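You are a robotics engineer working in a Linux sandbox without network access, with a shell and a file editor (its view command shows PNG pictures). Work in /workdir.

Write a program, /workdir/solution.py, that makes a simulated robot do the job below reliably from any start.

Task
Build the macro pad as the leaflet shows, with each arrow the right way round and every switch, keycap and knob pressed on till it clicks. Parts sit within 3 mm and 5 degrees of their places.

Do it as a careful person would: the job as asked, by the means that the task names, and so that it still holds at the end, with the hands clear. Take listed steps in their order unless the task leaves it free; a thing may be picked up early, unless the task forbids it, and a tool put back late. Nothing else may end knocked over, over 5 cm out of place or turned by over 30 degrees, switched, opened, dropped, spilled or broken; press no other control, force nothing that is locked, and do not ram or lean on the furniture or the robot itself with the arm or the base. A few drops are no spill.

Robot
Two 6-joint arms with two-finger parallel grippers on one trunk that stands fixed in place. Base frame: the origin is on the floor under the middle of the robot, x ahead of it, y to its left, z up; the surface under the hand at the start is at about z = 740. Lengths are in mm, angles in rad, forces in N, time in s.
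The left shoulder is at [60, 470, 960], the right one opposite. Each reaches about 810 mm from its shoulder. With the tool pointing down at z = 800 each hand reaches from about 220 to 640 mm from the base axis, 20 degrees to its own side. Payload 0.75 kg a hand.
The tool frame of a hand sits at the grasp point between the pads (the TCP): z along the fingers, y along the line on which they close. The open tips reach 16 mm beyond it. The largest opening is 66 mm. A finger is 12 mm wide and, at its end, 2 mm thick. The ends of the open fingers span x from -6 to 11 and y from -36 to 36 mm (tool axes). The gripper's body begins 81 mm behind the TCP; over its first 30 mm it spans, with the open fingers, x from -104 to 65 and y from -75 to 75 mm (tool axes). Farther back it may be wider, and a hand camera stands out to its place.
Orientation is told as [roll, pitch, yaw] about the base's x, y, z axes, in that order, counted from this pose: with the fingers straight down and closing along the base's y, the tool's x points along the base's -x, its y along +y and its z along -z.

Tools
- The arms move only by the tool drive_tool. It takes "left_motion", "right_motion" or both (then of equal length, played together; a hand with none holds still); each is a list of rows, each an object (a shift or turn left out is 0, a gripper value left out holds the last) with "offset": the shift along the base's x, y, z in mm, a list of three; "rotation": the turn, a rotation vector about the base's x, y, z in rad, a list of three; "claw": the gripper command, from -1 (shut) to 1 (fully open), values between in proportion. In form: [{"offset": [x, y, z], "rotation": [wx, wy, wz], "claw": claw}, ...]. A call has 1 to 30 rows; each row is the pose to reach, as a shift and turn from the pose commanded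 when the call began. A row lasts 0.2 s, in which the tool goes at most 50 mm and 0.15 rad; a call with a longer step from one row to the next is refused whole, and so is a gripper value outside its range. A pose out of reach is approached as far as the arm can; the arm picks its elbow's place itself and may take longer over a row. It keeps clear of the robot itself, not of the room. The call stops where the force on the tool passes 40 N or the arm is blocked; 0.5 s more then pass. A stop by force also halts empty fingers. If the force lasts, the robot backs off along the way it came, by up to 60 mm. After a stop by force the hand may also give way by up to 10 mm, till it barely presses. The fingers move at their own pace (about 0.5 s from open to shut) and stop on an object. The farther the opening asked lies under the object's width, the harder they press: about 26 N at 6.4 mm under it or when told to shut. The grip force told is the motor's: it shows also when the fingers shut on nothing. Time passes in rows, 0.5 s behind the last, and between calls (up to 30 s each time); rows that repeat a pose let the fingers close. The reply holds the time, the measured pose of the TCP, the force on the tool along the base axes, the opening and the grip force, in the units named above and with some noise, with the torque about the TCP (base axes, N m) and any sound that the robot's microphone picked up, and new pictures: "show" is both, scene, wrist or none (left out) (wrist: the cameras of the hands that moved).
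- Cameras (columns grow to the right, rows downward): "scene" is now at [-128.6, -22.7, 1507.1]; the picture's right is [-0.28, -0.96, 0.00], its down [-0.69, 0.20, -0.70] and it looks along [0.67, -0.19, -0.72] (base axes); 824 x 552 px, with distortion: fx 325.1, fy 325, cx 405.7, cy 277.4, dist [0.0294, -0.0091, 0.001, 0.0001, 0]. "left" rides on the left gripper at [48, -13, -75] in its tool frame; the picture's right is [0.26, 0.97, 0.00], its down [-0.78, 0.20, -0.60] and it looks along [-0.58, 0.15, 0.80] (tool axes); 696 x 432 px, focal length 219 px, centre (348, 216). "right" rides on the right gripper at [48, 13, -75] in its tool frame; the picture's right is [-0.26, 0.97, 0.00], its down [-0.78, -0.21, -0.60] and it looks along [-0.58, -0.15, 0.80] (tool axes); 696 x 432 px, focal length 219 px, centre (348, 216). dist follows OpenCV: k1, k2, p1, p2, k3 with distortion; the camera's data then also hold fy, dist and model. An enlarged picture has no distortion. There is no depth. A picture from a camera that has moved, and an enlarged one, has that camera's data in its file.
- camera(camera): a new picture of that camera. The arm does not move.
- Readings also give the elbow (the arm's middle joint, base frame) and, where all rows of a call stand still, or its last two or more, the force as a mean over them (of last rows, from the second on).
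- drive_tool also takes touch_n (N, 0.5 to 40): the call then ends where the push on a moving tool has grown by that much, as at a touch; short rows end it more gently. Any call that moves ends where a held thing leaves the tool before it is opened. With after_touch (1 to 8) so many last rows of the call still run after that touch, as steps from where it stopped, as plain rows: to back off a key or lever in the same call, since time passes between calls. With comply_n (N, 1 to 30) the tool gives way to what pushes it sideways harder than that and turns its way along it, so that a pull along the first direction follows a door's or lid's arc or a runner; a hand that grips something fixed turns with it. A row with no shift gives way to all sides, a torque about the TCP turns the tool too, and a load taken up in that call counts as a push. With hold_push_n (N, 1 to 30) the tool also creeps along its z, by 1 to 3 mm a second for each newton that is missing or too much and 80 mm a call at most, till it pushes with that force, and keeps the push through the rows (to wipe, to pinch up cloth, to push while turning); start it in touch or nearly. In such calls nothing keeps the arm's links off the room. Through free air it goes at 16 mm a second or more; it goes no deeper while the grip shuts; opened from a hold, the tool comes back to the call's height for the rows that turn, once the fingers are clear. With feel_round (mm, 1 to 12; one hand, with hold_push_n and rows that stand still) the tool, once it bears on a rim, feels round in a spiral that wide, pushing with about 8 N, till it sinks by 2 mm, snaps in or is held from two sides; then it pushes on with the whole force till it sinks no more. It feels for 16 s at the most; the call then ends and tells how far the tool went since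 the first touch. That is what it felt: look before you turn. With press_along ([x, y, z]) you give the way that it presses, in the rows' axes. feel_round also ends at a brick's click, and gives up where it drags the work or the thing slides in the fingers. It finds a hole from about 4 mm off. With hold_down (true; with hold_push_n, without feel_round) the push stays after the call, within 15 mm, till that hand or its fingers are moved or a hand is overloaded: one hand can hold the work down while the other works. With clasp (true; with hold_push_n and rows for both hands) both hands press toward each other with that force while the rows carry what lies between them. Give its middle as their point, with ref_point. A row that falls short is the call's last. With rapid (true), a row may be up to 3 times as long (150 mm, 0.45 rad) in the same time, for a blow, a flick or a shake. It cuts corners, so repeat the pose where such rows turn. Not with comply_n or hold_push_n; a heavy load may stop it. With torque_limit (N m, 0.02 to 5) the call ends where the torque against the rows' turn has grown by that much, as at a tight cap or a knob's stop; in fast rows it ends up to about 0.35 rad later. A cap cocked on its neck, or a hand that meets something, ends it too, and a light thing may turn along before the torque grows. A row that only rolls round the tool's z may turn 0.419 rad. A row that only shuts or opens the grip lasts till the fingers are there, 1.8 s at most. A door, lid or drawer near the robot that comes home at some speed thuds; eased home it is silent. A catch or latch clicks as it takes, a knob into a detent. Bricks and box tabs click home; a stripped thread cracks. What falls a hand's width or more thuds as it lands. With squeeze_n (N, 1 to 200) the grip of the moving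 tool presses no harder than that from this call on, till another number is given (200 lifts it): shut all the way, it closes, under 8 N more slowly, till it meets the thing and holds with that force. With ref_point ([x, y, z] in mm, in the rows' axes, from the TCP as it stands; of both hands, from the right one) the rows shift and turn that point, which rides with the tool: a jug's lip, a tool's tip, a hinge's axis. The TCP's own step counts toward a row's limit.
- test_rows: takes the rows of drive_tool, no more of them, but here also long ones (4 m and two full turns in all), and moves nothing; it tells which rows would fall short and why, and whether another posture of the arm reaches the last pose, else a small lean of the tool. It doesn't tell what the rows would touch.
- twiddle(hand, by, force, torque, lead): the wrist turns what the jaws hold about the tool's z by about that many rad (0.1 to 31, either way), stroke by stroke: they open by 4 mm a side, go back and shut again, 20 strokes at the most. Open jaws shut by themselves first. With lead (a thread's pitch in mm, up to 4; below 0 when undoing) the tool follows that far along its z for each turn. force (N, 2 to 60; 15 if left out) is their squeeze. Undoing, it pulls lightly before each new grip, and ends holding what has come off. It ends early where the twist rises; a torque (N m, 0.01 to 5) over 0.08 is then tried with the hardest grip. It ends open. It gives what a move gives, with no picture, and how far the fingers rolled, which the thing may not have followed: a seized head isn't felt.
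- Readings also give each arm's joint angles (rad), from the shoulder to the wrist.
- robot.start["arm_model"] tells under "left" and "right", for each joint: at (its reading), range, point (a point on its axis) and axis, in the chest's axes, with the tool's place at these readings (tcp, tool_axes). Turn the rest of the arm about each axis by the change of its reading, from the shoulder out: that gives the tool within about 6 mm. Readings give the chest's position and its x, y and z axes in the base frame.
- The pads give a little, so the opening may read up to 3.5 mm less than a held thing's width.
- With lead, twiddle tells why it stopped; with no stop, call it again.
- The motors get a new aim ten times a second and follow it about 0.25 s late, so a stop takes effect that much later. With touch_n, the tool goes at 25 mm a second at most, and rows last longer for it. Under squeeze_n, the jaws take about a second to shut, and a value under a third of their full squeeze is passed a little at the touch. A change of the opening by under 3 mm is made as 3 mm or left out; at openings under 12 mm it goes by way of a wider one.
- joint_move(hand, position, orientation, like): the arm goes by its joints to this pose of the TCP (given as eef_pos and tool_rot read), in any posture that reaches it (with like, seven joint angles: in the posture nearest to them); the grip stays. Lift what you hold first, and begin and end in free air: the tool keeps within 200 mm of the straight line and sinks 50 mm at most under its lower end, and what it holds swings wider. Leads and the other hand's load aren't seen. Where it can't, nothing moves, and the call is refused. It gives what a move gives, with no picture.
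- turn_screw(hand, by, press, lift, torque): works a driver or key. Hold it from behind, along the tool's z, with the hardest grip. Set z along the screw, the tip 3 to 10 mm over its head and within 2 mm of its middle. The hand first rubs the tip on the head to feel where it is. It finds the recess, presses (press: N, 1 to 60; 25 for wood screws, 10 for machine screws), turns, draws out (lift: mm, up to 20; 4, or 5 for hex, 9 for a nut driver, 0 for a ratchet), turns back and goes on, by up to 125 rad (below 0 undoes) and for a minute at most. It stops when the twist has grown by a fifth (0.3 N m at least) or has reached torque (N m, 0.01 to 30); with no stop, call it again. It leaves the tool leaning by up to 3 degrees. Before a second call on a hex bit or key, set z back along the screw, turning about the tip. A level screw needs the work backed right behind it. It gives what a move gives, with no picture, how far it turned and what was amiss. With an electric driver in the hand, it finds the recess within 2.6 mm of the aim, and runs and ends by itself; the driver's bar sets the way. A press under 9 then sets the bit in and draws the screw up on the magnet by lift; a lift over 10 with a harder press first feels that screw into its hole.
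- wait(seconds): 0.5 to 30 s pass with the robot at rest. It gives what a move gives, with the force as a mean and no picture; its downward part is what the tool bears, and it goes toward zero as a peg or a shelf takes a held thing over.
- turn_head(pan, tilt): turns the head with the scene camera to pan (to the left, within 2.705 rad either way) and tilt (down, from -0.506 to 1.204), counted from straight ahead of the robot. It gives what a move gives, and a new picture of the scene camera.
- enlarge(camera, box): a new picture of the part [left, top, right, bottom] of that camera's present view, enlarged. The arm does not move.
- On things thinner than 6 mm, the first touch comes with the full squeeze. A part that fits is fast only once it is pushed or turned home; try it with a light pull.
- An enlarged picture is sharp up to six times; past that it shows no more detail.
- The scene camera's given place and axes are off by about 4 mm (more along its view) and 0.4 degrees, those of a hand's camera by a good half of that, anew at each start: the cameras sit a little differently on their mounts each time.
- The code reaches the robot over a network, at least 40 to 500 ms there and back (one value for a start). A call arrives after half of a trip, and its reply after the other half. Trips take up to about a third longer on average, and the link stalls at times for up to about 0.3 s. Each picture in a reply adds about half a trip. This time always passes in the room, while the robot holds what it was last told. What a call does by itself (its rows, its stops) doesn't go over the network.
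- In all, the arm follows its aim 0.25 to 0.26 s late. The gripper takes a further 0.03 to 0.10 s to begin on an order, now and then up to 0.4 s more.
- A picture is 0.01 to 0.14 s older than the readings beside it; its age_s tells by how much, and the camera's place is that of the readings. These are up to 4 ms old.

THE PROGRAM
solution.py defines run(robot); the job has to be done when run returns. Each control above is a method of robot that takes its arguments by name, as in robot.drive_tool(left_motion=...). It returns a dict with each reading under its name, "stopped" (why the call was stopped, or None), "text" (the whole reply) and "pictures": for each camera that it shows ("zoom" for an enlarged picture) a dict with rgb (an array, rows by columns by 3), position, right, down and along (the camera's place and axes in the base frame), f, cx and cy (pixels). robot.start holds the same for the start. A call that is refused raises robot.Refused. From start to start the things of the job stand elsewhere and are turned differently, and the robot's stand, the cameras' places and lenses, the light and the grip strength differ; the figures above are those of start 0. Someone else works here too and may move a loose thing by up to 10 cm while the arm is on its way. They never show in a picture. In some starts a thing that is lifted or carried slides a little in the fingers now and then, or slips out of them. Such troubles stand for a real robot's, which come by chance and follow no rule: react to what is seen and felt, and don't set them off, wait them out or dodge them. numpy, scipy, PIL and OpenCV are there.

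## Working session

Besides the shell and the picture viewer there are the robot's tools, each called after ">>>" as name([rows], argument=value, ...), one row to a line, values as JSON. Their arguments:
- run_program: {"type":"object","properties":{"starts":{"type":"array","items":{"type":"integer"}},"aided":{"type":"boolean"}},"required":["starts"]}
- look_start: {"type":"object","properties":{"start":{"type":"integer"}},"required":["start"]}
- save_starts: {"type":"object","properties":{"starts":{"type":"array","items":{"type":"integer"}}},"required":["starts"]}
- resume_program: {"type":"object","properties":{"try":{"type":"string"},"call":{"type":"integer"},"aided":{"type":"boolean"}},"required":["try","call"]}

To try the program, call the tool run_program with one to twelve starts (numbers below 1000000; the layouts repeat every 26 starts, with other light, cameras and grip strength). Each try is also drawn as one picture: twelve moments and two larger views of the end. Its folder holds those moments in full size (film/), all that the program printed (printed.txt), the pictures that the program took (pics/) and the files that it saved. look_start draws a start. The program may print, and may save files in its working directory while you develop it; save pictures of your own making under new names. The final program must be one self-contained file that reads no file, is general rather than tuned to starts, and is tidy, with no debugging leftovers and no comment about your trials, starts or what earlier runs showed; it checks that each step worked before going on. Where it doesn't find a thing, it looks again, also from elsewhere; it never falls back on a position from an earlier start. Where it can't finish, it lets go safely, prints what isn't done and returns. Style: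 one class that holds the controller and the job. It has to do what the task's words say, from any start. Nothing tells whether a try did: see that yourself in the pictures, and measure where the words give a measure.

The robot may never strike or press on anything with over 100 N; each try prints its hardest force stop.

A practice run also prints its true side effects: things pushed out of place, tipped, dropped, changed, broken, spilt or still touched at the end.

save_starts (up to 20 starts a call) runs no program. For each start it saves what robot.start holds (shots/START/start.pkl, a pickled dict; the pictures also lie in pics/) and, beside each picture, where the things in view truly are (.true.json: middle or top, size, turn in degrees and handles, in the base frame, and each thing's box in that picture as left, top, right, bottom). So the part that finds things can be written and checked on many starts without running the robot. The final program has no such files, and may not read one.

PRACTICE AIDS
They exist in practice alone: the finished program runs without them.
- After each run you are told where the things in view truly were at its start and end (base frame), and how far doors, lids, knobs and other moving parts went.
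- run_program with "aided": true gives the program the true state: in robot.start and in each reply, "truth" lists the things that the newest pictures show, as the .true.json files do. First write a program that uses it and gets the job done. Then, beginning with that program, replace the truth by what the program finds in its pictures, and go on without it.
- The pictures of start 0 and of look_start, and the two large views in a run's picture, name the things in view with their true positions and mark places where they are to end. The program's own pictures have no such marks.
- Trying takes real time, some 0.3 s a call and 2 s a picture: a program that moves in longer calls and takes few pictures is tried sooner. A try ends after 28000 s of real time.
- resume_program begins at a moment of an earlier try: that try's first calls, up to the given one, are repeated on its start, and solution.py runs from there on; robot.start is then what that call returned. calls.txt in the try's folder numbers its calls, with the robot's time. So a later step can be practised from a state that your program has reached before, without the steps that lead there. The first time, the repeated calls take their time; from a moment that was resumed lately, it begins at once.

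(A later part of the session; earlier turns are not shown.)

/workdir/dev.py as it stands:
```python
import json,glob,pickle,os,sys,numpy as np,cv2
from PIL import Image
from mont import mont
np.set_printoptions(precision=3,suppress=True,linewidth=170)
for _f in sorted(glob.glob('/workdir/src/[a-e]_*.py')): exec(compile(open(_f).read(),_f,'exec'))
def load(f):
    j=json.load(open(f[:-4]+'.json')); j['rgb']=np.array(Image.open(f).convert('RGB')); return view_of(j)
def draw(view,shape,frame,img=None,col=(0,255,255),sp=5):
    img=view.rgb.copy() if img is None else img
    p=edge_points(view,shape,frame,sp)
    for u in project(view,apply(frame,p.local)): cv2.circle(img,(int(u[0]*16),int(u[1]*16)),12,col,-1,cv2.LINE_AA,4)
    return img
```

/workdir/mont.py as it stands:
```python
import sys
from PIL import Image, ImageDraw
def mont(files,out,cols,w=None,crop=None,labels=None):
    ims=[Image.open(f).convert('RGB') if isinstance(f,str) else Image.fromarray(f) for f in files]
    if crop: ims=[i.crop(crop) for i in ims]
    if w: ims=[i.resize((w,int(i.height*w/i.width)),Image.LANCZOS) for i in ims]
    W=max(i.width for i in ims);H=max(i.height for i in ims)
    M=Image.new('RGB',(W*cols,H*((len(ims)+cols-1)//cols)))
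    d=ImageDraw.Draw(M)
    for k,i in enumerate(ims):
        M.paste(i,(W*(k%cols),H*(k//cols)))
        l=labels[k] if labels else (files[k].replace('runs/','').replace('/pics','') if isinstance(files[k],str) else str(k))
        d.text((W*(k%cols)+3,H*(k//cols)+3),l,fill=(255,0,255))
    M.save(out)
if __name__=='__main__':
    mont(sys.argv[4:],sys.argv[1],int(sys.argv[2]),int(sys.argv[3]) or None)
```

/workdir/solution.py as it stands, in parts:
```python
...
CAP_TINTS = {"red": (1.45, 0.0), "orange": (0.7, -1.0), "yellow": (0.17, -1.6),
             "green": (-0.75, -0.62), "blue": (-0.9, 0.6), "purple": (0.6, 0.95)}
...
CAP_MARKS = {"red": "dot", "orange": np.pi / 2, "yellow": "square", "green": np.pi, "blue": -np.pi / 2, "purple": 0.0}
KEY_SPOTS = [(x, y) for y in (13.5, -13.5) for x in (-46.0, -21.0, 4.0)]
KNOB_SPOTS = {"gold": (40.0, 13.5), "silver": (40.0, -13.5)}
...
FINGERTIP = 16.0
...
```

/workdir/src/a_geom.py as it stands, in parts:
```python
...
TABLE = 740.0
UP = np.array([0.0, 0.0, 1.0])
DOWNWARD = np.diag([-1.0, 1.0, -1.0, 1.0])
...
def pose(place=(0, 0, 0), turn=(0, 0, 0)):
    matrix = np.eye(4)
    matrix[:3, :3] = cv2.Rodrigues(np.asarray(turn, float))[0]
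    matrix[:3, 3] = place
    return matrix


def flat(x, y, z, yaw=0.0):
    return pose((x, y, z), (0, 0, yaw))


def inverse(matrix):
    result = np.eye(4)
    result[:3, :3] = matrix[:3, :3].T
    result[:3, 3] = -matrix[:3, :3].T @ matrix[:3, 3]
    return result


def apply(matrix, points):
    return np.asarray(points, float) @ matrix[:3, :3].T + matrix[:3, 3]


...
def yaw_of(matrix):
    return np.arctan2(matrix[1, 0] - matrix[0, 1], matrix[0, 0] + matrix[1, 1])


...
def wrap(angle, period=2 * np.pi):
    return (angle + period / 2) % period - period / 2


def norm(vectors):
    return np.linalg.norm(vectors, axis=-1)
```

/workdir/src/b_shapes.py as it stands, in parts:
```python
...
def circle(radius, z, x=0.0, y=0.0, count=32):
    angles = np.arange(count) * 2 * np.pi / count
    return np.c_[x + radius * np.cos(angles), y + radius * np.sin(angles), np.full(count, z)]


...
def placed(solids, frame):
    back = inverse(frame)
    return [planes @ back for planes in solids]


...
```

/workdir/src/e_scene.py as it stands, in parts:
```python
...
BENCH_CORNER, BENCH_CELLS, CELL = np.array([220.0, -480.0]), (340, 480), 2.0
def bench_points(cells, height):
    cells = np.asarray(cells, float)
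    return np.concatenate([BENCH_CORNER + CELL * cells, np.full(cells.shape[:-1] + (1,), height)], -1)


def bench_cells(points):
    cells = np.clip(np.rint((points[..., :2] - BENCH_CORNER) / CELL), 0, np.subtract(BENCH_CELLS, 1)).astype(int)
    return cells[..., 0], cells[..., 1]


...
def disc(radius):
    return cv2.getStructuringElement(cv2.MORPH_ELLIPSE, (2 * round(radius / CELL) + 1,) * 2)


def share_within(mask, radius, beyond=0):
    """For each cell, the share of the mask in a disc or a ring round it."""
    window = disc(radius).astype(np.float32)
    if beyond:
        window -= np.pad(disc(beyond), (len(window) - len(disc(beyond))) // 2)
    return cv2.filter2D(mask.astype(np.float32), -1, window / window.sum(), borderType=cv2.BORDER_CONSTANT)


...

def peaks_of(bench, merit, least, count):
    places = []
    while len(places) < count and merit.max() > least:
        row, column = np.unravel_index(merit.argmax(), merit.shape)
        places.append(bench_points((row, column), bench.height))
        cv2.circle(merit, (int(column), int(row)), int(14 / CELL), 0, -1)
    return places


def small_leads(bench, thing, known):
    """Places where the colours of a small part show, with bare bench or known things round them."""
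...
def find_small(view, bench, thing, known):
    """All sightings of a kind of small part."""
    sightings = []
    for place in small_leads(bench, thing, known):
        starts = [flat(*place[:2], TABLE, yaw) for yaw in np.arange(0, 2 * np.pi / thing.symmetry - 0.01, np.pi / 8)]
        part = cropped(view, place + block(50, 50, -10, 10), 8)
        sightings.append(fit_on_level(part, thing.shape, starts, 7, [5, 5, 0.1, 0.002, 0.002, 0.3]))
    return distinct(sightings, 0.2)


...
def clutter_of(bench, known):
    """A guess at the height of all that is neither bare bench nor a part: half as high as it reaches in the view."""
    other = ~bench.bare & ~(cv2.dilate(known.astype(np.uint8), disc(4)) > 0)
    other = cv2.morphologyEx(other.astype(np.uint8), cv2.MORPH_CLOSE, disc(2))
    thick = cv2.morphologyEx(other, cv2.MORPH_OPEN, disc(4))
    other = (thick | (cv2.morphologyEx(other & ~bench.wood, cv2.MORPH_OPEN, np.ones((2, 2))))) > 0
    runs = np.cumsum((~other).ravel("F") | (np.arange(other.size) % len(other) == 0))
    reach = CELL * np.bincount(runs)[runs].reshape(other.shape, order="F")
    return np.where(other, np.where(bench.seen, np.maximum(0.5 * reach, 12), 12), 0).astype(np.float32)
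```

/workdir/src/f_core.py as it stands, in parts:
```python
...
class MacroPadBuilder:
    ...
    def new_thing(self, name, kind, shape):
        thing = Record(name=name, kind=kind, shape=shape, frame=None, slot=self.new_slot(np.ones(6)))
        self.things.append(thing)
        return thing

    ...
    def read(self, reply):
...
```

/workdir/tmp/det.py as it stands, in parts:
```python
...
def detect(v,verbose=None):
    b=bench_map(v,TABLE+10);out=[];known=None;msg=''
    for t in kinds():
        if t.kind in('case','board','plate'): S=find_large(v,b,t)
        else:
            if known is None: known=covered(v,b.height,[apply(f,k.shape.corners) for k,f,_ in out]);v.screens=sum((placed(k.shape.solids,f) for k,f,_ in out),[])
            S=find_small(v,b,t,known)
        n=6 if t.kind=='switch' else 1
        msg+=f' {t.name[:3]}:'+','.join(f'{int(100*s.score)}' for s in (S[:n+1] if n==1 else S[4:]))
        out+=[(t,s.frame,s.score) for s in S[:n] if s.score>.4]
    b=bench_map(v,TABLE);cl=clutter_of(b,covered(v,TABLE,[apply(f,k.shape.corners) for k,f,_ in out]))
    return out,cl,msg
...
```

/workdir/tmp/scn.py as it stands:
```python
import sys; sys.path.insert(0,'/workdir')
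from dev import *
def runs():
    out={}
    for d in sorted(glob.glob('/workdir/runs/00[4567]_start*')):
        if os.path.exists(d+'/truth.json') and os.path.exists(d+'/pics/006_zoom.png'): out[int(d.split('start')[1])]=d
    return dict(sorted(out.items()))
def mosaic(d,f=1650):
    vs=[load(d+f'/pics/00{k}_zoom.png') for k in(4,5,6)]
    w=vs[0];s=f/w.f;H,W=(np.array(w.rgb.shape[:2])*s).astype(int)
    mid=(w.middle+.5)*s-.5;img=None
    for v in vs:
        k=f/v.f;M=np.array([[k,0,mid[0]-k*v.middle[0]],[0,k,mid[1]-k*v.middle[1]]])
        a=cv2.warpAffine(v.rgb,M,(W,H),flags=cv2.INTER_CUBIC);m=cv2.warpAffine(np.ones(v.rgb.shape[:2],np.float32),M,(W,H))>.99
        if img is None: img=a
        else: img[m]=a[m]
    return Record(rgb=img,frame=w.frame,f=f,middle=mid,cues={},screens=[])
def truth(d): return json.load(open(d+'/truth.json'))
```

View /workdir/tmp/m.png

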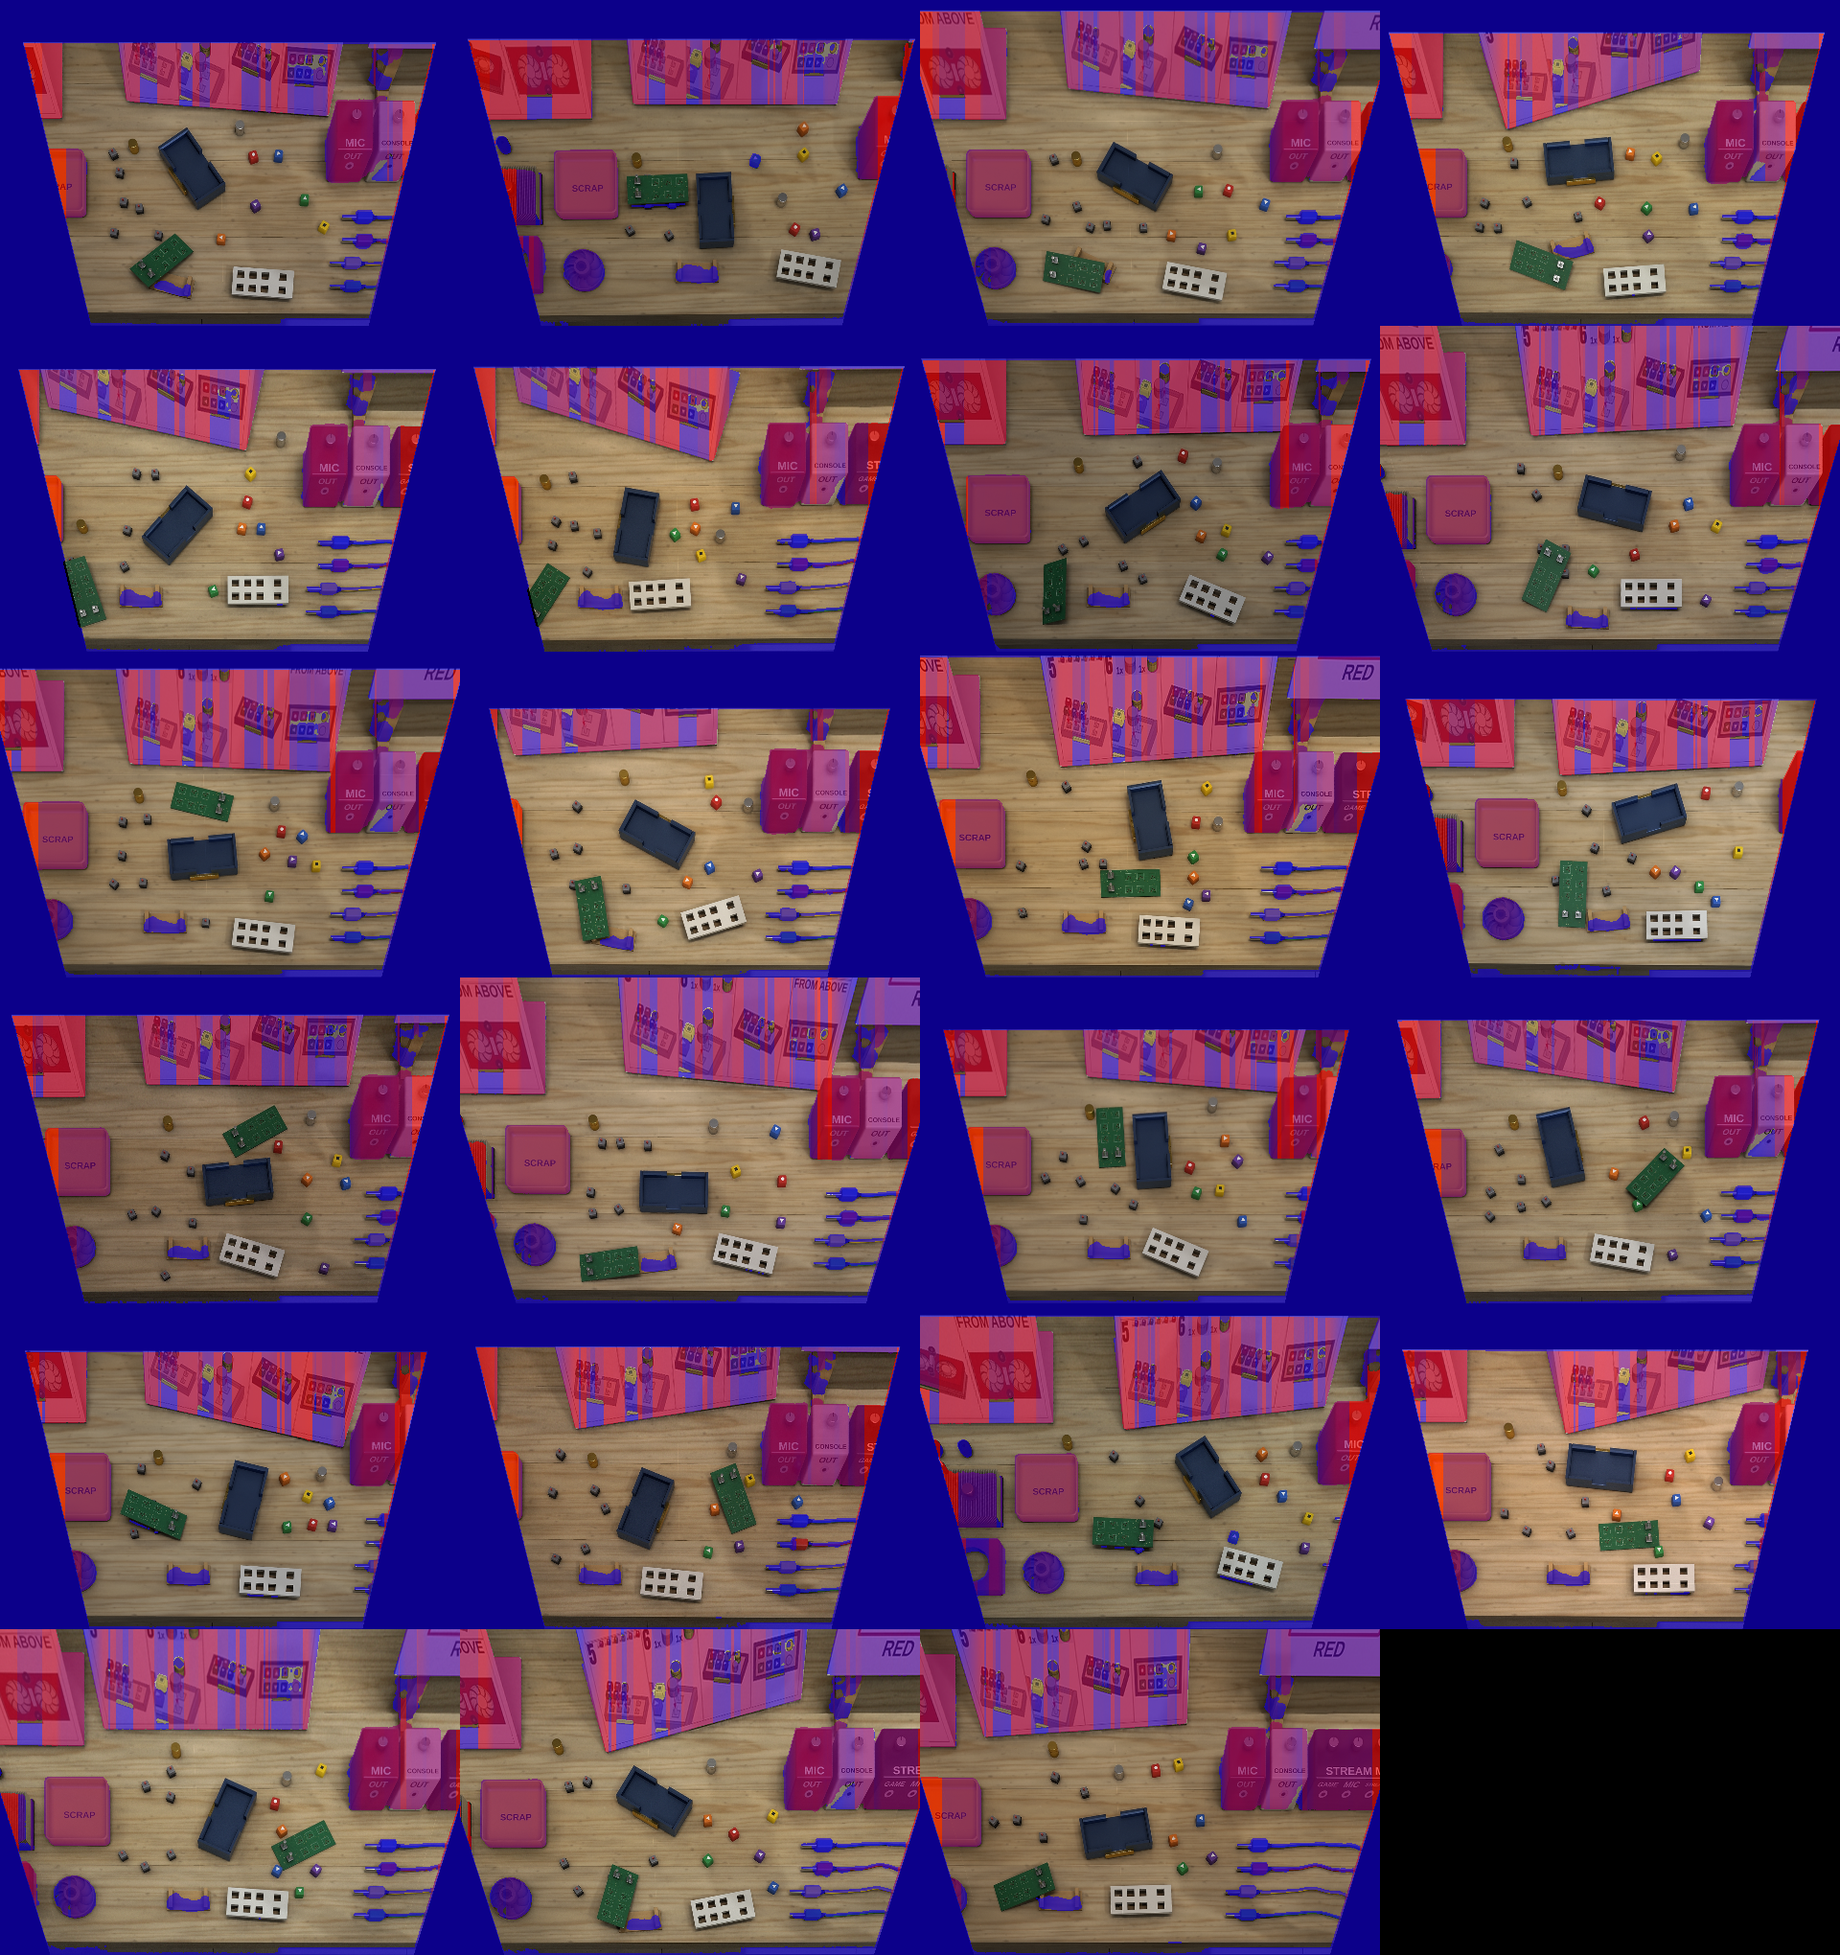

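```bash
cd /workdir && python3 - <<'EOF'
s=open('src/e_scene.py').read()
s=s.replace('''def peaks_of(bench, merit, least, count):
    places = []
    while len(places) < count and merit.max() > least:
        row, column = np.unravel_index(merit.argmax(), merit.shape)
        places.append(bench_points((row, column), bench.height))
        cv2.circle(merit, (int(column), int(row)), int(14 / CELL), 0, -1)
    return places
''','''def peaks_of(bench, merit, least, count):
    peaks = []
    while len(peaks) < count and merit.max() > least:
        row, column = np.unravel_index(merit.argmax(), merit.shape)
        peaks.append((bench_points((row, column), bench.height), merit.max()))
        cv2.circle(merit, (int(column), int(row)), int(14 / CELL), 0, -1)
    return peaks
''')
s=s.replace("    for place in small_leads(bench, thing, known):","    for place, merit in small_leads(bench, thing, known):")
s=s.replace('''[5, 5, 0.1, 0.002, 0.002, 0.3]))
''','''[5, 5, 0.1, 0.002, 0.002, 0.3]))
        sightings[-1].score *= min(1.0, 0.3 + merit)
''')
a=s.index('    other = ~bench.bare');b=s.index('    runs = ')
s=s[:a]+'''    other = (~bench.bare & ~grown(known, 4)).astype(np.uint8)
    wooden = cv2.morphologyEx(other & bench.wood, cv2.MORPH_OPEN, disc(4))
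    other = cv2.morphologyEx(cv2.morphologyEx(other & ~bench.wood, cv2.MORPH_OPEN, np.ones((2, 2))), cv2.MORPH_CLOSE, disc(4))
    other = (other > 0) | grown(wooden, 10)
'''+s[b:]
s=s.replace('''def share_within(''','''def grown(mask, radius):
    return cv2.dilate(mask.astype(np.uint8), disc(radius)) > 0


def share_within(''')
open('src/e_scene.py','w').write(s)
s=open('tmp/det.py').read()
s=s.replace(";v.screens=sum((placed(k.shape.solids,f) for k,f,_ in out),[])","").replace("if s.score>.4]","if s.score>(.58 if t.kind=='cap' else .45)]")
open('tmp/det.py','w').write(s)
EOF
python3 tmp/det.py | cut -c1-150 | awk '{ $2=""; print }' | sed 's/cas:.*swi/swi/' | head -30; python3 -c "
import pickle
s=pickle.load(open('shots/0/start.pkl','rb'));print(s['arm_model']['left']['range'])"
```

```text
2  swi:62,61 red:86,42 ora:81 yel:79,35 gre:83,32 blu:78,39 pur:83 gol:74,22 sil:54,42
3  switch [-66.
4  swi:61,60 red:80,38 ora:74 yel:69,32 gre:73,32 blu:75,37 pur:76 gol:72,27 sil:59,40
5  swi:60,60 red:83,42 ora:75 yel:78,34 gre:82,31 blu:78,40 pur:83 gol:72,31 sil:61,40
6  switch [ -8. -111. -0.] -2 0/0]
7  swi:61,60 red:82,40 ora:79 yel:81,38 gre:82,35 blu:77,38 pur:80 gol:75,38 sil:57,41
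8  swit
9  swit
10  swi:61,61 red:79,39 ora:77 yel:73,34 gre:75,31 blu:80,37 pur:76 gol:73,25 sil:57,42
11  switch [66. 39. -0.] 29 0/0]
12  swi:64,63 red:83,40 ora:78,23 yel:83,37 gre:83,34 blu:78,38 pur:80 gol:77,41 sil:59,39
13  swi:60 red:79 ora:81 yel:79 gre:83 blu:77 pur:82 gol:69,24 sil:55,45
14  swi:63,61 red:83,48 ora:80,33 yel:77,37 gre:84,37 blu:80,41 pur:77 gol:73,30 sil:56,41
15  swi:62,62 red:84,40 ora:79,29 yel:76,35 gre:78,34 blu:78,38 pur:80 gol:75,21 sil:63,41
16  swi:60,59 red:83 ora:76 yel:71,34 gre:80,23 blu:80,45 pur:82 gol:71 sil:49,40
18  swi:62,62 red:84,40 ora:80 yel:77,36 gre:66,34 blu:78,38 pur:83 gol:73,28 sil:60,40
19  swi: red:83 ora:81,24 yel:79,28 gre:84 blu:80,41 pur:81 gol:74 sil:61,42
20  swi:63,62 red:43,41 ora:78,32 yel:82,36 gre:84,34 blu:78,39 pur:82 gol:74,26 sil:61,45
21  switch [ 52. -40. -0.] 34 0/0]
22  swi:60,59 red:82 ora:79,34 yel:77,35 gre:77,21 blu:78,34 pur:82 gol:72,22 sil:58,41
23  swi:60,59 red:76,39 ora:73 yel:68,33 gre:74,34 blu:70,37 pur:77 gol:72,30 sil:59,44 [yellow [ 1. 1. -0.] 6 0/0]
24  switch [-25. 69. -0.] 25 0/0]
25  swi:61 red:85,39 ora:81,33 yel:79,37 gre:84,35 blu:78,39 pur:84 gol:74,27 sil:61,47
[[-3.05433, 3.05433], [-1.81514, 1.22173], [0.0, 0.0], [0.03491, 3.10669], [-3.05433, 3.05433], [-1.8326, 2.19911], [-3.05433, 3.05433]]
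```

```bash
cd /workdir && mv src/f_core.py src/m_core.py && sed -i 's/\[a-e\]_/[a-l]_/' dev.py && cat > src/f_plan.py <<'EOF'


# ---------------------------------------------------------------- grasps, reach and room

TILTS = np.array([-0.6, -0.45, -0.3, -0.15, 0.0, 0.15, 0.3, 0.45, 0.6])
OUT_OF_REACH = 1000.0


def grasps_at(places, low):
    """Poses of the tool on a part for each place (x, y, yaw) and each tilt, the fingertips' lowest corner at `low`."""
    return np.array([[flat(x, y, low + 4.6 * abs(np.sin(tilt)) + 2.5 * np.cos(tilt), yaw) @ pose(turn=(0, tilt, 0))
                      @ DOWNWARD @ flat(-3, 0, 2.5 - FINGERTIP) for tilt in TILTS] for x, y, yaw in places])


def all_round(count, x=0.0, y=0.0):
    return [(x, y, yaw) for yaw in np.arange(count) * 2 * np.pi / count]


def kind(boxes, width, grasps, symmetry=1, lean=0.0):
    """Boxes are given as middle, half size and rounding; `lean` is how far the part is tipped to find its seat."""
    return Record(boxes=np.array(boxes, float), width=width, grasps=grasps, symmetry=symmetry, lean=lean)


CASE_WALLS = [place for side in (1, -1) for turn in (0, np.pi)
              for place in ((side * 65.8, 0, turn + np.pi / 2), (23, side * 31.8, turn), (-23, side * 31.8, turn))]
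KINDS = {
    "case": kind([(0, 0, 10.3, 69.3, 35.3, 10.3, 0), (0, -37, 6, 30, 3, 6, 0)], 7.0, grasps_at(CASE_WALLS, 13.6)),
    "board": kind([(0, 0, 1, 62, 28, 1, 0), (40, 0, 9.3, 6, 19.5, 9.3, 0)], 6.0,
                  grasps_at(all_round(12, *KNOB_SPOTS["gold"]) + all_round(12, *KNOB_SPOTS["silver"]), 9.0)),
    "plate": kind([(0, 0, 2.5, 62, 28, 2.5, 0)], 56.0, grasps_at(all_round(2), 0.6)),
    "switch": kind([(0, 0, 5.8, 7.3, 7.3, 5.8, 0)], 13.5, grasps_at(all_round(4), 7.0), 4, 0.14),
    "cap": kind([(0, 0, 5.6, 8.5, 8.5, 5.6, 2.4)], 18.0, grasps_at(all_round(4), 2.6), 4, 0.14),
    "knob": kind([(0, 0, 7.8, 9.5, 9.5, 7.8, 9.5)], 19.0, grasps_at(all_round(16), 4.5), 16, 0.3),
}


def strain(arm, tools, lean=0.0):
    """How awkward poses are for an arm: stretched out, with the wrist straight, or rolled near its stop."""
    upper, lower, hand = arm.links
    along, closing, tip = tools[..., :3, 2], tools[..., :3, 1], tools[..., :3, 3] - arm.shoulder
    cost = 0.0
    for angle in {0.0, lean}:
        outward = tip * [1, 1, 0] / norm(tip[..., :2])[..., None]
        ahead = np.sum(along * outward, -1, keepdims=True)
        pointing = along + (np.cos(angle) - 1) * (ahead * outward + along * UP) \
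            + np.sin(angle) * (ahead * UP - along[..., 2:] * outward)
        wrist = tip - hand * pointing
        span = norm(wrist)
        fall = np.arcsin(wrist[..., 2] / span) - np.arccos(np.minimum((lower ** 2 + span ** 2 - upper ** 2) / (2 * lower * span), 1))
        forearm = wrist * [1, 1, 0] * (np.cos(fall) / norm(wrist[..., :2]))[..., None] + np.sin(fall)[..., None] * UP
        hinge = np.cross(forearm, pointing)
        pitch = np.arctan2(norm(hinge), np.sum(forearm * pointing, -1))
        roll = np.arccos(np.clip(np.sum(hinge * closing, -1) / np.maximum(norm(hinge), 1e-6), -1, 1))
        spare = upper + lower - span
        awkward = np.maximum((80 - spare) / 30, 0) ** 2 + np.maximum((0.65 - pitch) / 0.18, 0) ** 2 + (roll / 3) ** 2
        cost = np.maximum(cost, np.where((spare > 16) & (span > 230) & (pitch > 0.32) & (roll < 2.85), awkward, OUT_OF_REACH))
    return cost


def hand_points(opening):
    """Points on the fingers and on the gripper's body, in the tool frame."""
    fingers = [(x, side * (opening / 2 + depth), FINGERTIP - up) for side in (1, -1) for up in (0, 5, 10, 16, 24, 34, 46)
               for x in np.linspace(-1.4 - 0.35 * up, 8.5 + 0.21 * up, 3) for depth in (0.1 * up, 1.4 + 0.43 * up)]
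    body = [(x, y, -81) for x in (-104, -50, 0, 65) for y in (-75, 0, 75)] + [(60, y, -60) for y in (-25, 25)]
    return np.array(fingers + body)


def distance_to(points, boxes):
    """From points to the nearest of some boxes."""
    rounding = boxes[:, 6]
    beyond = np.abs(points[..., None, :] - boxes[:, :3]) - boxes[:, 3:6] + rounding[:, None] * [1, 1, 0]
    sideways = norm(np.maximum(beyond[..., :2], 0)) - rounding
    return np.hypot(np.maximum(sideways, 0), np.maximum(beyond[..., 2], 0)).min(-1)


def crowding(tools, opening, things, clutter):
    """How near the hand comes to things, to other clutter and, with its body, to the bench."""
    points = hand_points(opening) @ np.swapaxes(tools[..., :3, :3], -1, -2) + tools[..., None, :3, 3]
    clear = np.minimum(points[..., -14:, 2].min(-1) - TABLE - 25, 9)
    for thing in things:
        clear = np.minimum(clear, distance_to(apply(inverse(thing.frame), points), thing.boxes).min(-1))
    cost = 3 * np.maximum((6 - clear) / 4, 0) ** 2 + 30 * (clear < 0.4)
    for radius, weight in ((0, 6), (6, 2), (14, 0.7)):
        heights = cv2.dilate(clutter, disc(radius))[bench_cells(points)]
        cost = cost + weight * np.any((heights > 0) & (points[..., 2] < TABLE + heights), -1)
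    return cost


def footprint(boxes):
    """Points all over the ground plan of some boxes."""
    return np.array([(x + a, y + b, 0) for x, y, _, long, wide, _, _ in boxes
                     for a in np.linspace(-long, long, int(long / 5) + 2) for b in np.linspace(-wide, wide, int(wide / 5) + 2)])


def room_map(things, clutter, front):
    """For each cell of the bench, the distance to the nearest thing, clutter or the bench's front."""
    taken = (clutter > 0).astype(np.uint8)
    taken[:int((front - BENCH_CORNER[0]) / CELL)] = 1
    for thing in things:
        rows, columns = bench_cells(apply(thing.frame, footprint(thing.boxes)))
        cv2.fillConvexPoly(taken, cv2.convexHull(np.c_[columns, rows].astype(np.int32)), 1)
    return CELL * cv2.distanceTransform(1 - taken, cv2.DIST_L2, 5)


def level_frames(places, yaws):
    frames = np.tile(np.eye(4), (len(places), 1, 1))
    frames[:, :3, :3] = Rotation.from_rotvec(np.outer(yaws, UP)).as_matrix()
    frames[:, :3, 3] = places
    return frames
EOF
cat > src/n_plan.py <<'EOF'

    # ------------------------------------------------------------ planning

    def lying(self, *but):
        """The things whose place is known, with the pad for all that is built into it."""
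        return [thing for thing in self.things if thing.frame is not None and not thing.seated
                and not any(thing is other for other in but)]

    def reach_costs(self, grasps, frames, lean=0.0):
        """Cost of each grasp on a part at each of some poses; indexed by pose, hand, place of the grasp and tilt."""
        tools = frames[:, None, None] @ grasps
        return np.stack([strain(hand.arm, tools, lean) for hand in self.hands], 1) + (TILTS / 0.42) ** 2

    def pick_costs(self, thing):
        cost = self.reach_costs(thing.grasps, thing.frame[None])[0]
        return cost + crowding(thing.frame @ thing.grasps, min(thing.width + 11, 66), self.lying(thing), self.clutter) + thing.failures

    def seat_costs(self, thing, seats, crowd=0.0):
        """Like reach_costs, for a part that may be turned onto its seat in any way that looks the same."""
        cost = self.reach_costs(thing.grasps, seats, thing.lean) * (1.5 if thing.lean else 1) + crowd
        return cost.min(2, keepdims=True) if thing.symmetry > 1 else cost

    def neighbour_costs(self, thing, seat):
        """How near the fingers come to parts on the pad when they hold a part on its seat."""
        others = [Record(frame=self.pad.frame @ other.seat, boxes=other.boxes) for other in self.things
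                  if other.seated and other.kind in ("cap", "knob")]
        return crowding(seat @ thing.grasps, thing.width + 1, others + self.lying(thing, self.pad), self.clutter)

    def direct_way(self, thing, onward):
        """The best hand and grasp to take a part with, given what each grasp costs where the part is to go."""
        cost = self.pick_costs(thing) + onward
        side, place, tilt = np.unravel_index(cost.argmin(), cost.shape)
        return Record(cost=cost.min(), hand=self.hands[side], grasp=(place, tilt), stop=None)

    def way_round(self, thing, onward, keep_clear=()):
        """The best free spot to put a part down on, so that it can be taken anew from there."""
        room = room_map(self.lying(thing) + list(keep_clear), self.clutter, self.front)
        places = bench_points(np.argwhere(room[::6, ::6] > 14) * 6, TABLE)
        places = places[self.chance.integers(len(places), size=2500 if thing.lean else 9000)]
        spots = level_frames(places, self.chance.uniform(-np.pi, np.pi, len(places)))
        outline = footprint(thing.boxes) @ np.swapaxes(spots[:, :3, :3], 1, 2) + places[:, None]
        spare = room[bench_cells(outline)].min(1)
        spots, spare = spots[spare > 9][:1200], spare[spare > 9][:1200]
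        if len(spots) == 0:
            return Record(cost=OUT_OF_REACH)
        there = self.reach_costs(thing.grasps, spots)
        first = there + self.pick_costs(thing)
        cost = first.min((1, 2, 3)) + (there + onward).min((1, 2, 3)) + np.maximum((26 - spare) / 7, 0) ** 2 \
            + norm(spots[:, :3, 3] - thing.frame[:3, 3]) / 400
        best = cost.argmin()
        side, place, tilt = np.unravel_index(first[best].argmin(), first[best].shape)
        return Record(cost=cost[best] + DETOUR, hand=self.hands[side], grasp=(place, tilt), stop=spots[best])

    def best_way(self, thing, seat):
        onward = self.seat_costs(thing, seat[None], self.neighbour_costs(thing, seat))[0]
        way = self.direct_way(thing, onward)
        if way.cost > DETOUR + onward.min() + 1:
            way = min(way, self.way_round(thing, onward), key=lambda way: way.cost)
        return way

    def in_the_way(self, stations):
        """For each station and each loose thing: whether the pad would come too near it, there or on its way."""
        loose = self.lying(self.pad)
        near = np.zeros((len(stations), len(loose)), bool)
        for index, thing in enumerate(loose):
            points = apply(thing.frame, footprint(thing.boxes)) * [1, 1, 0] + TABLE * UP
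            for frames in self.passage(stations):
                local = (points - frames[:, None, :3, 3]) @ frames[:, :3, :3]
                near[:, index] |= distance_to(local, self.pad.boxes).min(1) < 14
        return loose, near

    def passage(self, stations):
        """The poses on the bench that the pad passes through: it is lifted while empty, and slid after that."""
        if not self.plate.seated:
            return [stations]
        start, turns = self.pad.frame, wrap(np.arctan2(stations[:, 1, 0], stations[:, 0, 0]) - yaw_of(self.pad.frame))
        return [level_frames(start[:3, 3] + share * (stations[:, :3, 3] - start[:3, 3]), yaw_of(start) + share * turns)
                for share in (1, 0.75, 0.5, 0.25)]

    def station_costs(self, stations):
        """What it would cost to build in the remaining parts with the pad at each of these poses."""
        loose, near = self.in_the_way(stations)
        total = np.zeros(len(stations))
        for thing, seat in self.remaining():
            onward = self.seat_costs(thing, stations @ seat)
            by_detour = onward.min((1, 2, 3)) + DETOUR * (1 if thing.lean else 3) + 2
            if thing.frame is None:
                total += by_detour
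                continue
            picks = self.pick_costs(thing)
            blocks = near[:, [other is thing for other in loose].index(True)]
            direct = np.where(blocks, OUT_OF_REACH, (onward + picks).min((1, 2, 3)) - picks.min())
            total += np.minimum(direct, by_detour) + blocks * (1 if thing.lean else OUT_OF_REACH)
        return total

    def best_station(self):
        """Where to put the pad so that the arms can build comfortably, and how to take it there."""
        room = room_map([], self.clutter, self.front)
        picks, outline = self.pick_costs(self.pad), footprint(self.pad.boxes)
        places = np.c_[self.chance.uniform((300, -300), (540, 300), (9000, 2)), np.full(9000, TABLE)]
        yaws = self.chance.uniform(-np.pi, np.pi, len(places))
        for _ in range(2):
            stations = level_frames(places, yaws)
            spare = np.min([room[bench_cells(outline @ np.swapaxes(frames[:, :3, :3], 1, 2) + frames[:, None, :3, 3])].min(1)
                            for frames in self.passage(stations)], 0)
            stations, yaws = stations[spare > 10][:1500], yaws[spare > 10][:1500]
            if len(stations) == 0:
                return Record(cost=np.inf)
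            moves = self.reach_costs(self.pad.grasps, stations) + picks
            cost = self.station_costs(stations) + moves.min((1, 2, 3))
            order = np.argsort(cost)
            seeds, scatter = np.repeat(order[:20], 25), self.chance.normal(size=(25 * len(order[:20]), 3))
            scatter[::25] = 0
            places, yaws = stations[seeds, :3, 3] + scatter * [8, 8, 0], yaws[seeds] + 0.12 * scatter[:, 2]
        side, place, tilt = np.unravel_index(moves[order[0]].argmin(), moves[0].shape)
        return Record(cost=cost.min() + DETOUR, hand=self.hands[side], grasp=(place, tilt), stop=stations[order[0]])
EOF
cat > tmp/pl.py <<'EOF'
import sys,time; sys.path.insert(0,'/workdir')
from dev import *
DETOUR=4.
exec(open('/workdir/src/m_core.py').read()+open('/workdir/src/n_plan.py').read()+'''
    def remaining(self):
        return [(t,t.seat) for t in self.things if t is not self.pad and not t.seated]
''')
D=pickle.load(open('/workdir/tmp/det.pkl','rb'))
for n in ([int(a) for a in sys.argv[1:]] or D):
    s=MacroPadBuilder(Record(start=pickle.load(open(f'/workdir/shots/{n}/start.pkl','rb'))));out,s.clutter=D[n];s.chance=np.random.default_rng(0)
    s.clutter[s.clutter==12]=0 if False else 12
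    def mk(name,kind,seat):
        t=s.new_thing(name,kind,None);vars(t).update(vars(KINDS[kind]));t.seated=False;t.seat=seat;t.failures=0
        if name in CAP_MARKS and not isinstance(CAP_MARKS[name],str): t.symmetry=1
        for i,(k,f) in enumerate(out):
            if k==name: t.frame=f;out.pop(i);break
        return t
    s.pad=mk('case','case',None);mk('board','board',flat(0,0,11.9));s.plate=mk('plate','plate',flat(0,0,13.9))
    for p in KEY_SPOTS: mk('switch','switch',flat(*p,13.9))
    for c,p in zip(CAP_TINTS,KEY_SPOTS): mk(c,'cap',flat(*p,23.3))
    for c,p in KNOB_SPOTS.items(): mk(c,'knob',flat(*p,21.1))
    s.front=min(apply(t.frame,footprint(t.boxes))[:,0].min() for t in s.lying())-8
    t0=time.time();w=s.best_station();F=w.stop
    print(n,f'{time.time()-t0:.0f}s',F[:2,3].round(),round(np.degrees(yaw_of(F))),'cost',round(w.cost),'case',w.hand.name[0],w.grasp[0],TILTS[w.grasp[1]],end=' | ')
    loose,near=s.in_the_way(F[None]);nf=0
    def fmt(w): return w.hand.name[0].upper()+f'{int(round(TILTS[w.grasp[1]]*10))}'+f':{w.cost:.0f}'
    for t,b in zip(loose,near[0]):
        if b:
            w=s.way_round(t,s.seat_costs(t,(F@t.seat)[None])[0],[Record(frame=F,boxes=s.pad.boxes)]);t.frame=w.stop;print('*'+t.name[:2],end=' ');nf+=1
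    s.pad.frame=F
    for t in s.things[1:]:
        if t.frame is None: t.seated=True;continue
        w=s.best_way(t,F@t.seat);m=t.name[:2]+' '
        if w.stop is not None: m+=fmt(w)[:-len(fmt(w).split(':')[1])-1]+'>';t.frame=w.stop;w=s.best_way(t,F@t.seat);nf+=1
        print(m+fmt(w)+('!' if w.stop is not None else ''),end=' ');t.seated=True
    print('| ferries',nf,f'{time.time()-t0:.0f}s')
EOF
python3 tmp/pl.py 2 3 4 5 6 7
```

```text
2 2s [390. -16.] -87 cost 42 case l 6 -0.45 | *or bo L-3:3 pl R-2:1 sw L-2:1 sw L-3:2 sw L-3:3 sw L-2:0 sw L-2:1 sw L-3:2 re R-4:6 or L-3:2 ye R-2:1 gr R-3:3 bl R-3:8 pu R-3:4 go L-3:5 si R-3:1002 | ferries 1 3s
3 2s [417. -86.] 104 cost 50 case r 8 -0.15 | bo L-3:3 pl R0:1 sw R-3:3 sw L0>R-3:2 re R0:0 or R-3:3 ye R-2:1 gr R-3:3 bl R2:2 pu R-2:2 go L-3:7 si R-2:1 | ferries 1 2s
4 2s [385.  -3.] -60 cost 41 case l 6 -0.45 | *sw *or bo L-3:3 pl R-2:2 sw L0:0 sw L-2:0 sw L-2:1 sw L-2:0 sw L-2:0 sw L-2:2 re R-3:3 or R-3:4 ye R3:3 gr R-3:2 bl R-2:3 pu R2:2 go L-3:4 si R-3:3 | ferries 2 2s
5 2s [480. 157.] -105 cost 55 case l 6 -0.3 | *sw bo L0:1 pl L-2:1 sw L2:1 sw L2:2 sw L-2:1 sw L0:0 sw L0:0 sw L0:0 re L-3:3 or R-6>L0:1 ye R-3>L0:1 gr R-2>L0:0 bl R0>L-2:2 pu R0>L-2:2 go L-3:2 si R-4>L0:0 | ferries 7 3s
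6 2s [346.  67.] 4 cost 50 case l 3 0.0 | *gr bo L2:1 pl L-3:2 sw L3:3 sw L0:0 sw L0:0 sw L-3:2 re R-3:6 or R-3>L-2:1 ye R-4:19 gr L0:1 bl R-3:5 pu R-3:5 go L0:1 si R-6:20 | ferries 2 2s
7 2s [454. 117.] 24 cost 37 case l 4 -0.15 | bo L2:1 pl L0:0 sw L0:0 sw L0:0 sw L0:1 sw L-2:1 sw L0:1 sw L0:1 re L4:8 or L-4:4 ye L-3:2 gr L-3:4 bl R-3>L-2:2 pu R0>L-2:2 go L0:1 si R-2>L-2:1 | ferries 3 2s
```

```bash
cd /workdir
sed -n 1,45p e12.py; grep -h -m3 -A12 "heard" runs/022_start7/printed.txt | cut -c1-200 | head -8; python3 - <<'EOF'
import pickle
s=pickle.load(open('/workdir/shots/0/start.pkl','rb'));print([k for k in s]);print({k:v for k,v in s['pictures']['scene'].items() if k!='rgb'})
EOF
```

```text
def pick(s,h,t,G,opening,tol=1.2):
    s.travel(h,raised(s.tool(h),20),raised(t.frame@G,60),raised(t.frame@G,25),opening=opening)
    assert s.see(h,t)
    ok=s.settle(h,t.frame@G,tol,tol,tries=3)
    s.grip(h,0);s.say(h,'gripped',t.frame@G)
    assert h.opening>10
    hold=inverse(s.tool(h))@t.frame
    s.travel(h,raised(s.tool(h),45))
    hold,_=s.held(h,t,hold,sd=(2,1,.3,.03,.03,.03));print('hold vs plan',deg(gap(inverse(G),hold)))
    return hold
def put(s,L,t,hold,plate,spot,over,opening):
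    goal=lambda:plate.frame@spot@inverse(hold)
    s.travel(L,raised(goal(),50),raised(goal(),over+12))
    v=s.look(L,apply(plate.frame,rectangle(124,56,5)),3);v.screens+=placed(t.shape.solids,v.tool@hold)
    assert s.locate(v,plate,.4)
    ok=s.settle(L,raised(goal(),over),.6,1.5,height=10,tries=4)
    g=goal()
    s.drive(L,[s.angles_for(L,raised(g,z)) for z in(over-2,over-4,over-6,over-6,over-6)]);s.say(L,'down',g)
    for f in(3,8,15):
        s.drive(L,[s.bearing(L,raised(g,1),[0,0,-f])]*4);s.say(L,f'push{f}',g)
        if 'heard' in s.robot.last['text']:break
    else:
        s.drive(L,[L.plan]*3,hold_push_n=15,feel_round=3,press_along=[0,0,-1]);s.say(L,'feel',g)
    T=s.tool(L);s.drive(L,[L.angles]*3,opening);s.say(L,'open',g)
    s.travel(L,raised(T,3),raised(T,25));s.say(L,'up',g);s.reset_aim(L)
    s.believe(t,plate.frame@spot,[1,1,3,.03,.03,.02]);s.loosen(plate,[2,2,0,0,0,.02])
    s.see(L,plate,3);s.see(L,t);print('in plate',deg(gap(spot,inverse(plate.frame)@t.frame)))
def run(robot):
    s=XP.resume(robot,BLOB);L,R=s.hands;s.read(robot.start)
    for h in s.hands: h.slip=np.zeros(6);h.lag=np.zeros(6);s.reset_aim(h)
    case,board,plate=[s.named(n)[0] for n in('case','board','plate')]
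    G=grasp_of(0,0,.5,np.pi)
    s.travel(L,raised(plate.frame@G,40),opening=66);s.see(L,plate,3)
    s.settle(L,plate.frame@G,1.2,1.2,height=10);s.grip(L,0);s.say(L,'plate held')
    T=s.tool(L);hold=inverse(T)@plate.frame
    s.travel(L,*[moved(T,np.array([-60,0,0,0,0,1.7])*k) for k in(.2,.4,.6,.8,1)]);s.say(L,'dragged',moved(T,np.array([-60,0,0,0,0,1.7])))
    s.believe(plate,s.tool(L)@hold,[2,2,.5,.003,.003,.05])
    s.drive(L,[L.angles]*3,66);s.travel(L,raised(s.tool(L),50));s.see(L,plate,3);s.checkpoint('drag')
    for t,k in((s.named('switch')[2],4),(s.named('switch')[5],3),(s.named('switch')[4],0)):
        G=min((grasp_of(0,0,7.5,j*np.pi/2) for j in range(4)),key=lambda G:abs(s.angles_for(L,t.frame@G)[5]))
        hold=pick(s,L,t,G,34)
        spot=min((flat(*KEY_SPOTS[k],0,j*np.pi/2) for j in range(4)),key=lambda S:abs(s.angles_for(L,plate.frame@S@G)[5]))
        put(s,L,t,hold,plate,spot,8,20)
    s.checkpoint('sw3')
    s.times()
[82] 141s push15 [ 0.7  0.8 -1.2  0.   0.1  0.3] F [ 2.9 -1.6 16.6] o 12.0 | heard: snap
[83] 142s open [ 1.3  0.4  1.8 -0.4 -0.2  0.4] F [ 2.3 -0.9 -1.1] o 20.0 | 
[84] 143s up [ 0.   1.6 26.5 -0.1  0.1  0.4] F [ 0.3 -1.2 -1.5] o 20.0 | 
   fit 86 0.76 691 [-0.1 -0.   0.1  0.   0.  -0.2] sd [2.  2.  0.4 0.3 0.3 1.2]
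   fit 87 0.63 344 [ 0.5  0.1 -1.  -0.3 -0.3  0.3] sd [1.2 1.2 3.  1.7 1.7 1.2]
in plate [-0.1  0.5 -1.2  0.3 -0.2  0.5]
   fit 89 0.66 355 [-0.  -0.3 -0.7 -0.1 -0.1 -0.3] sd [2.1 2.1 0.5 0.3 0.3 1.2]
     desc [ 0.3  0.  -0.4  0.2  0.2 -0.1] [-0. -4.  6.  1. -6.  1.]
['stopped', 'text', 'time_s', 'left_eef_pos', 'left_tool_rot', 'left_contact_force', 'left_moment', 'left_opening', 'left_finger_force', 'left_joint angles', 'left_elbow', 'right_eef_pos', 'right_tool_rot', 'right_contact_force', 'right_moment', 'right_opening', 'right_finger_force', 'right_joint angles', 'right_elbow', 'chest position', 'chest axes', 'head pan, tilt', 'pictures', 'arm_model']
{'position': array([-128.6,  -22.7, 1507.1]), 'right': array([-0.2768, -0.9609,  0.    ]), 'down': array([-0.6882,  0.1982, -0.6979]), 'along': array([ 0.6706, -0.1931, -0.7162]), 'f': 325.1, 'cx': 405.7, 'cy': 277.4, 'fy': 325.0, 'dist': array([ 0.0294, -0.0091,  0.001 ,  0.0001,  0.    ]), 'model': 'radial', 'age_s': 0.017}
```

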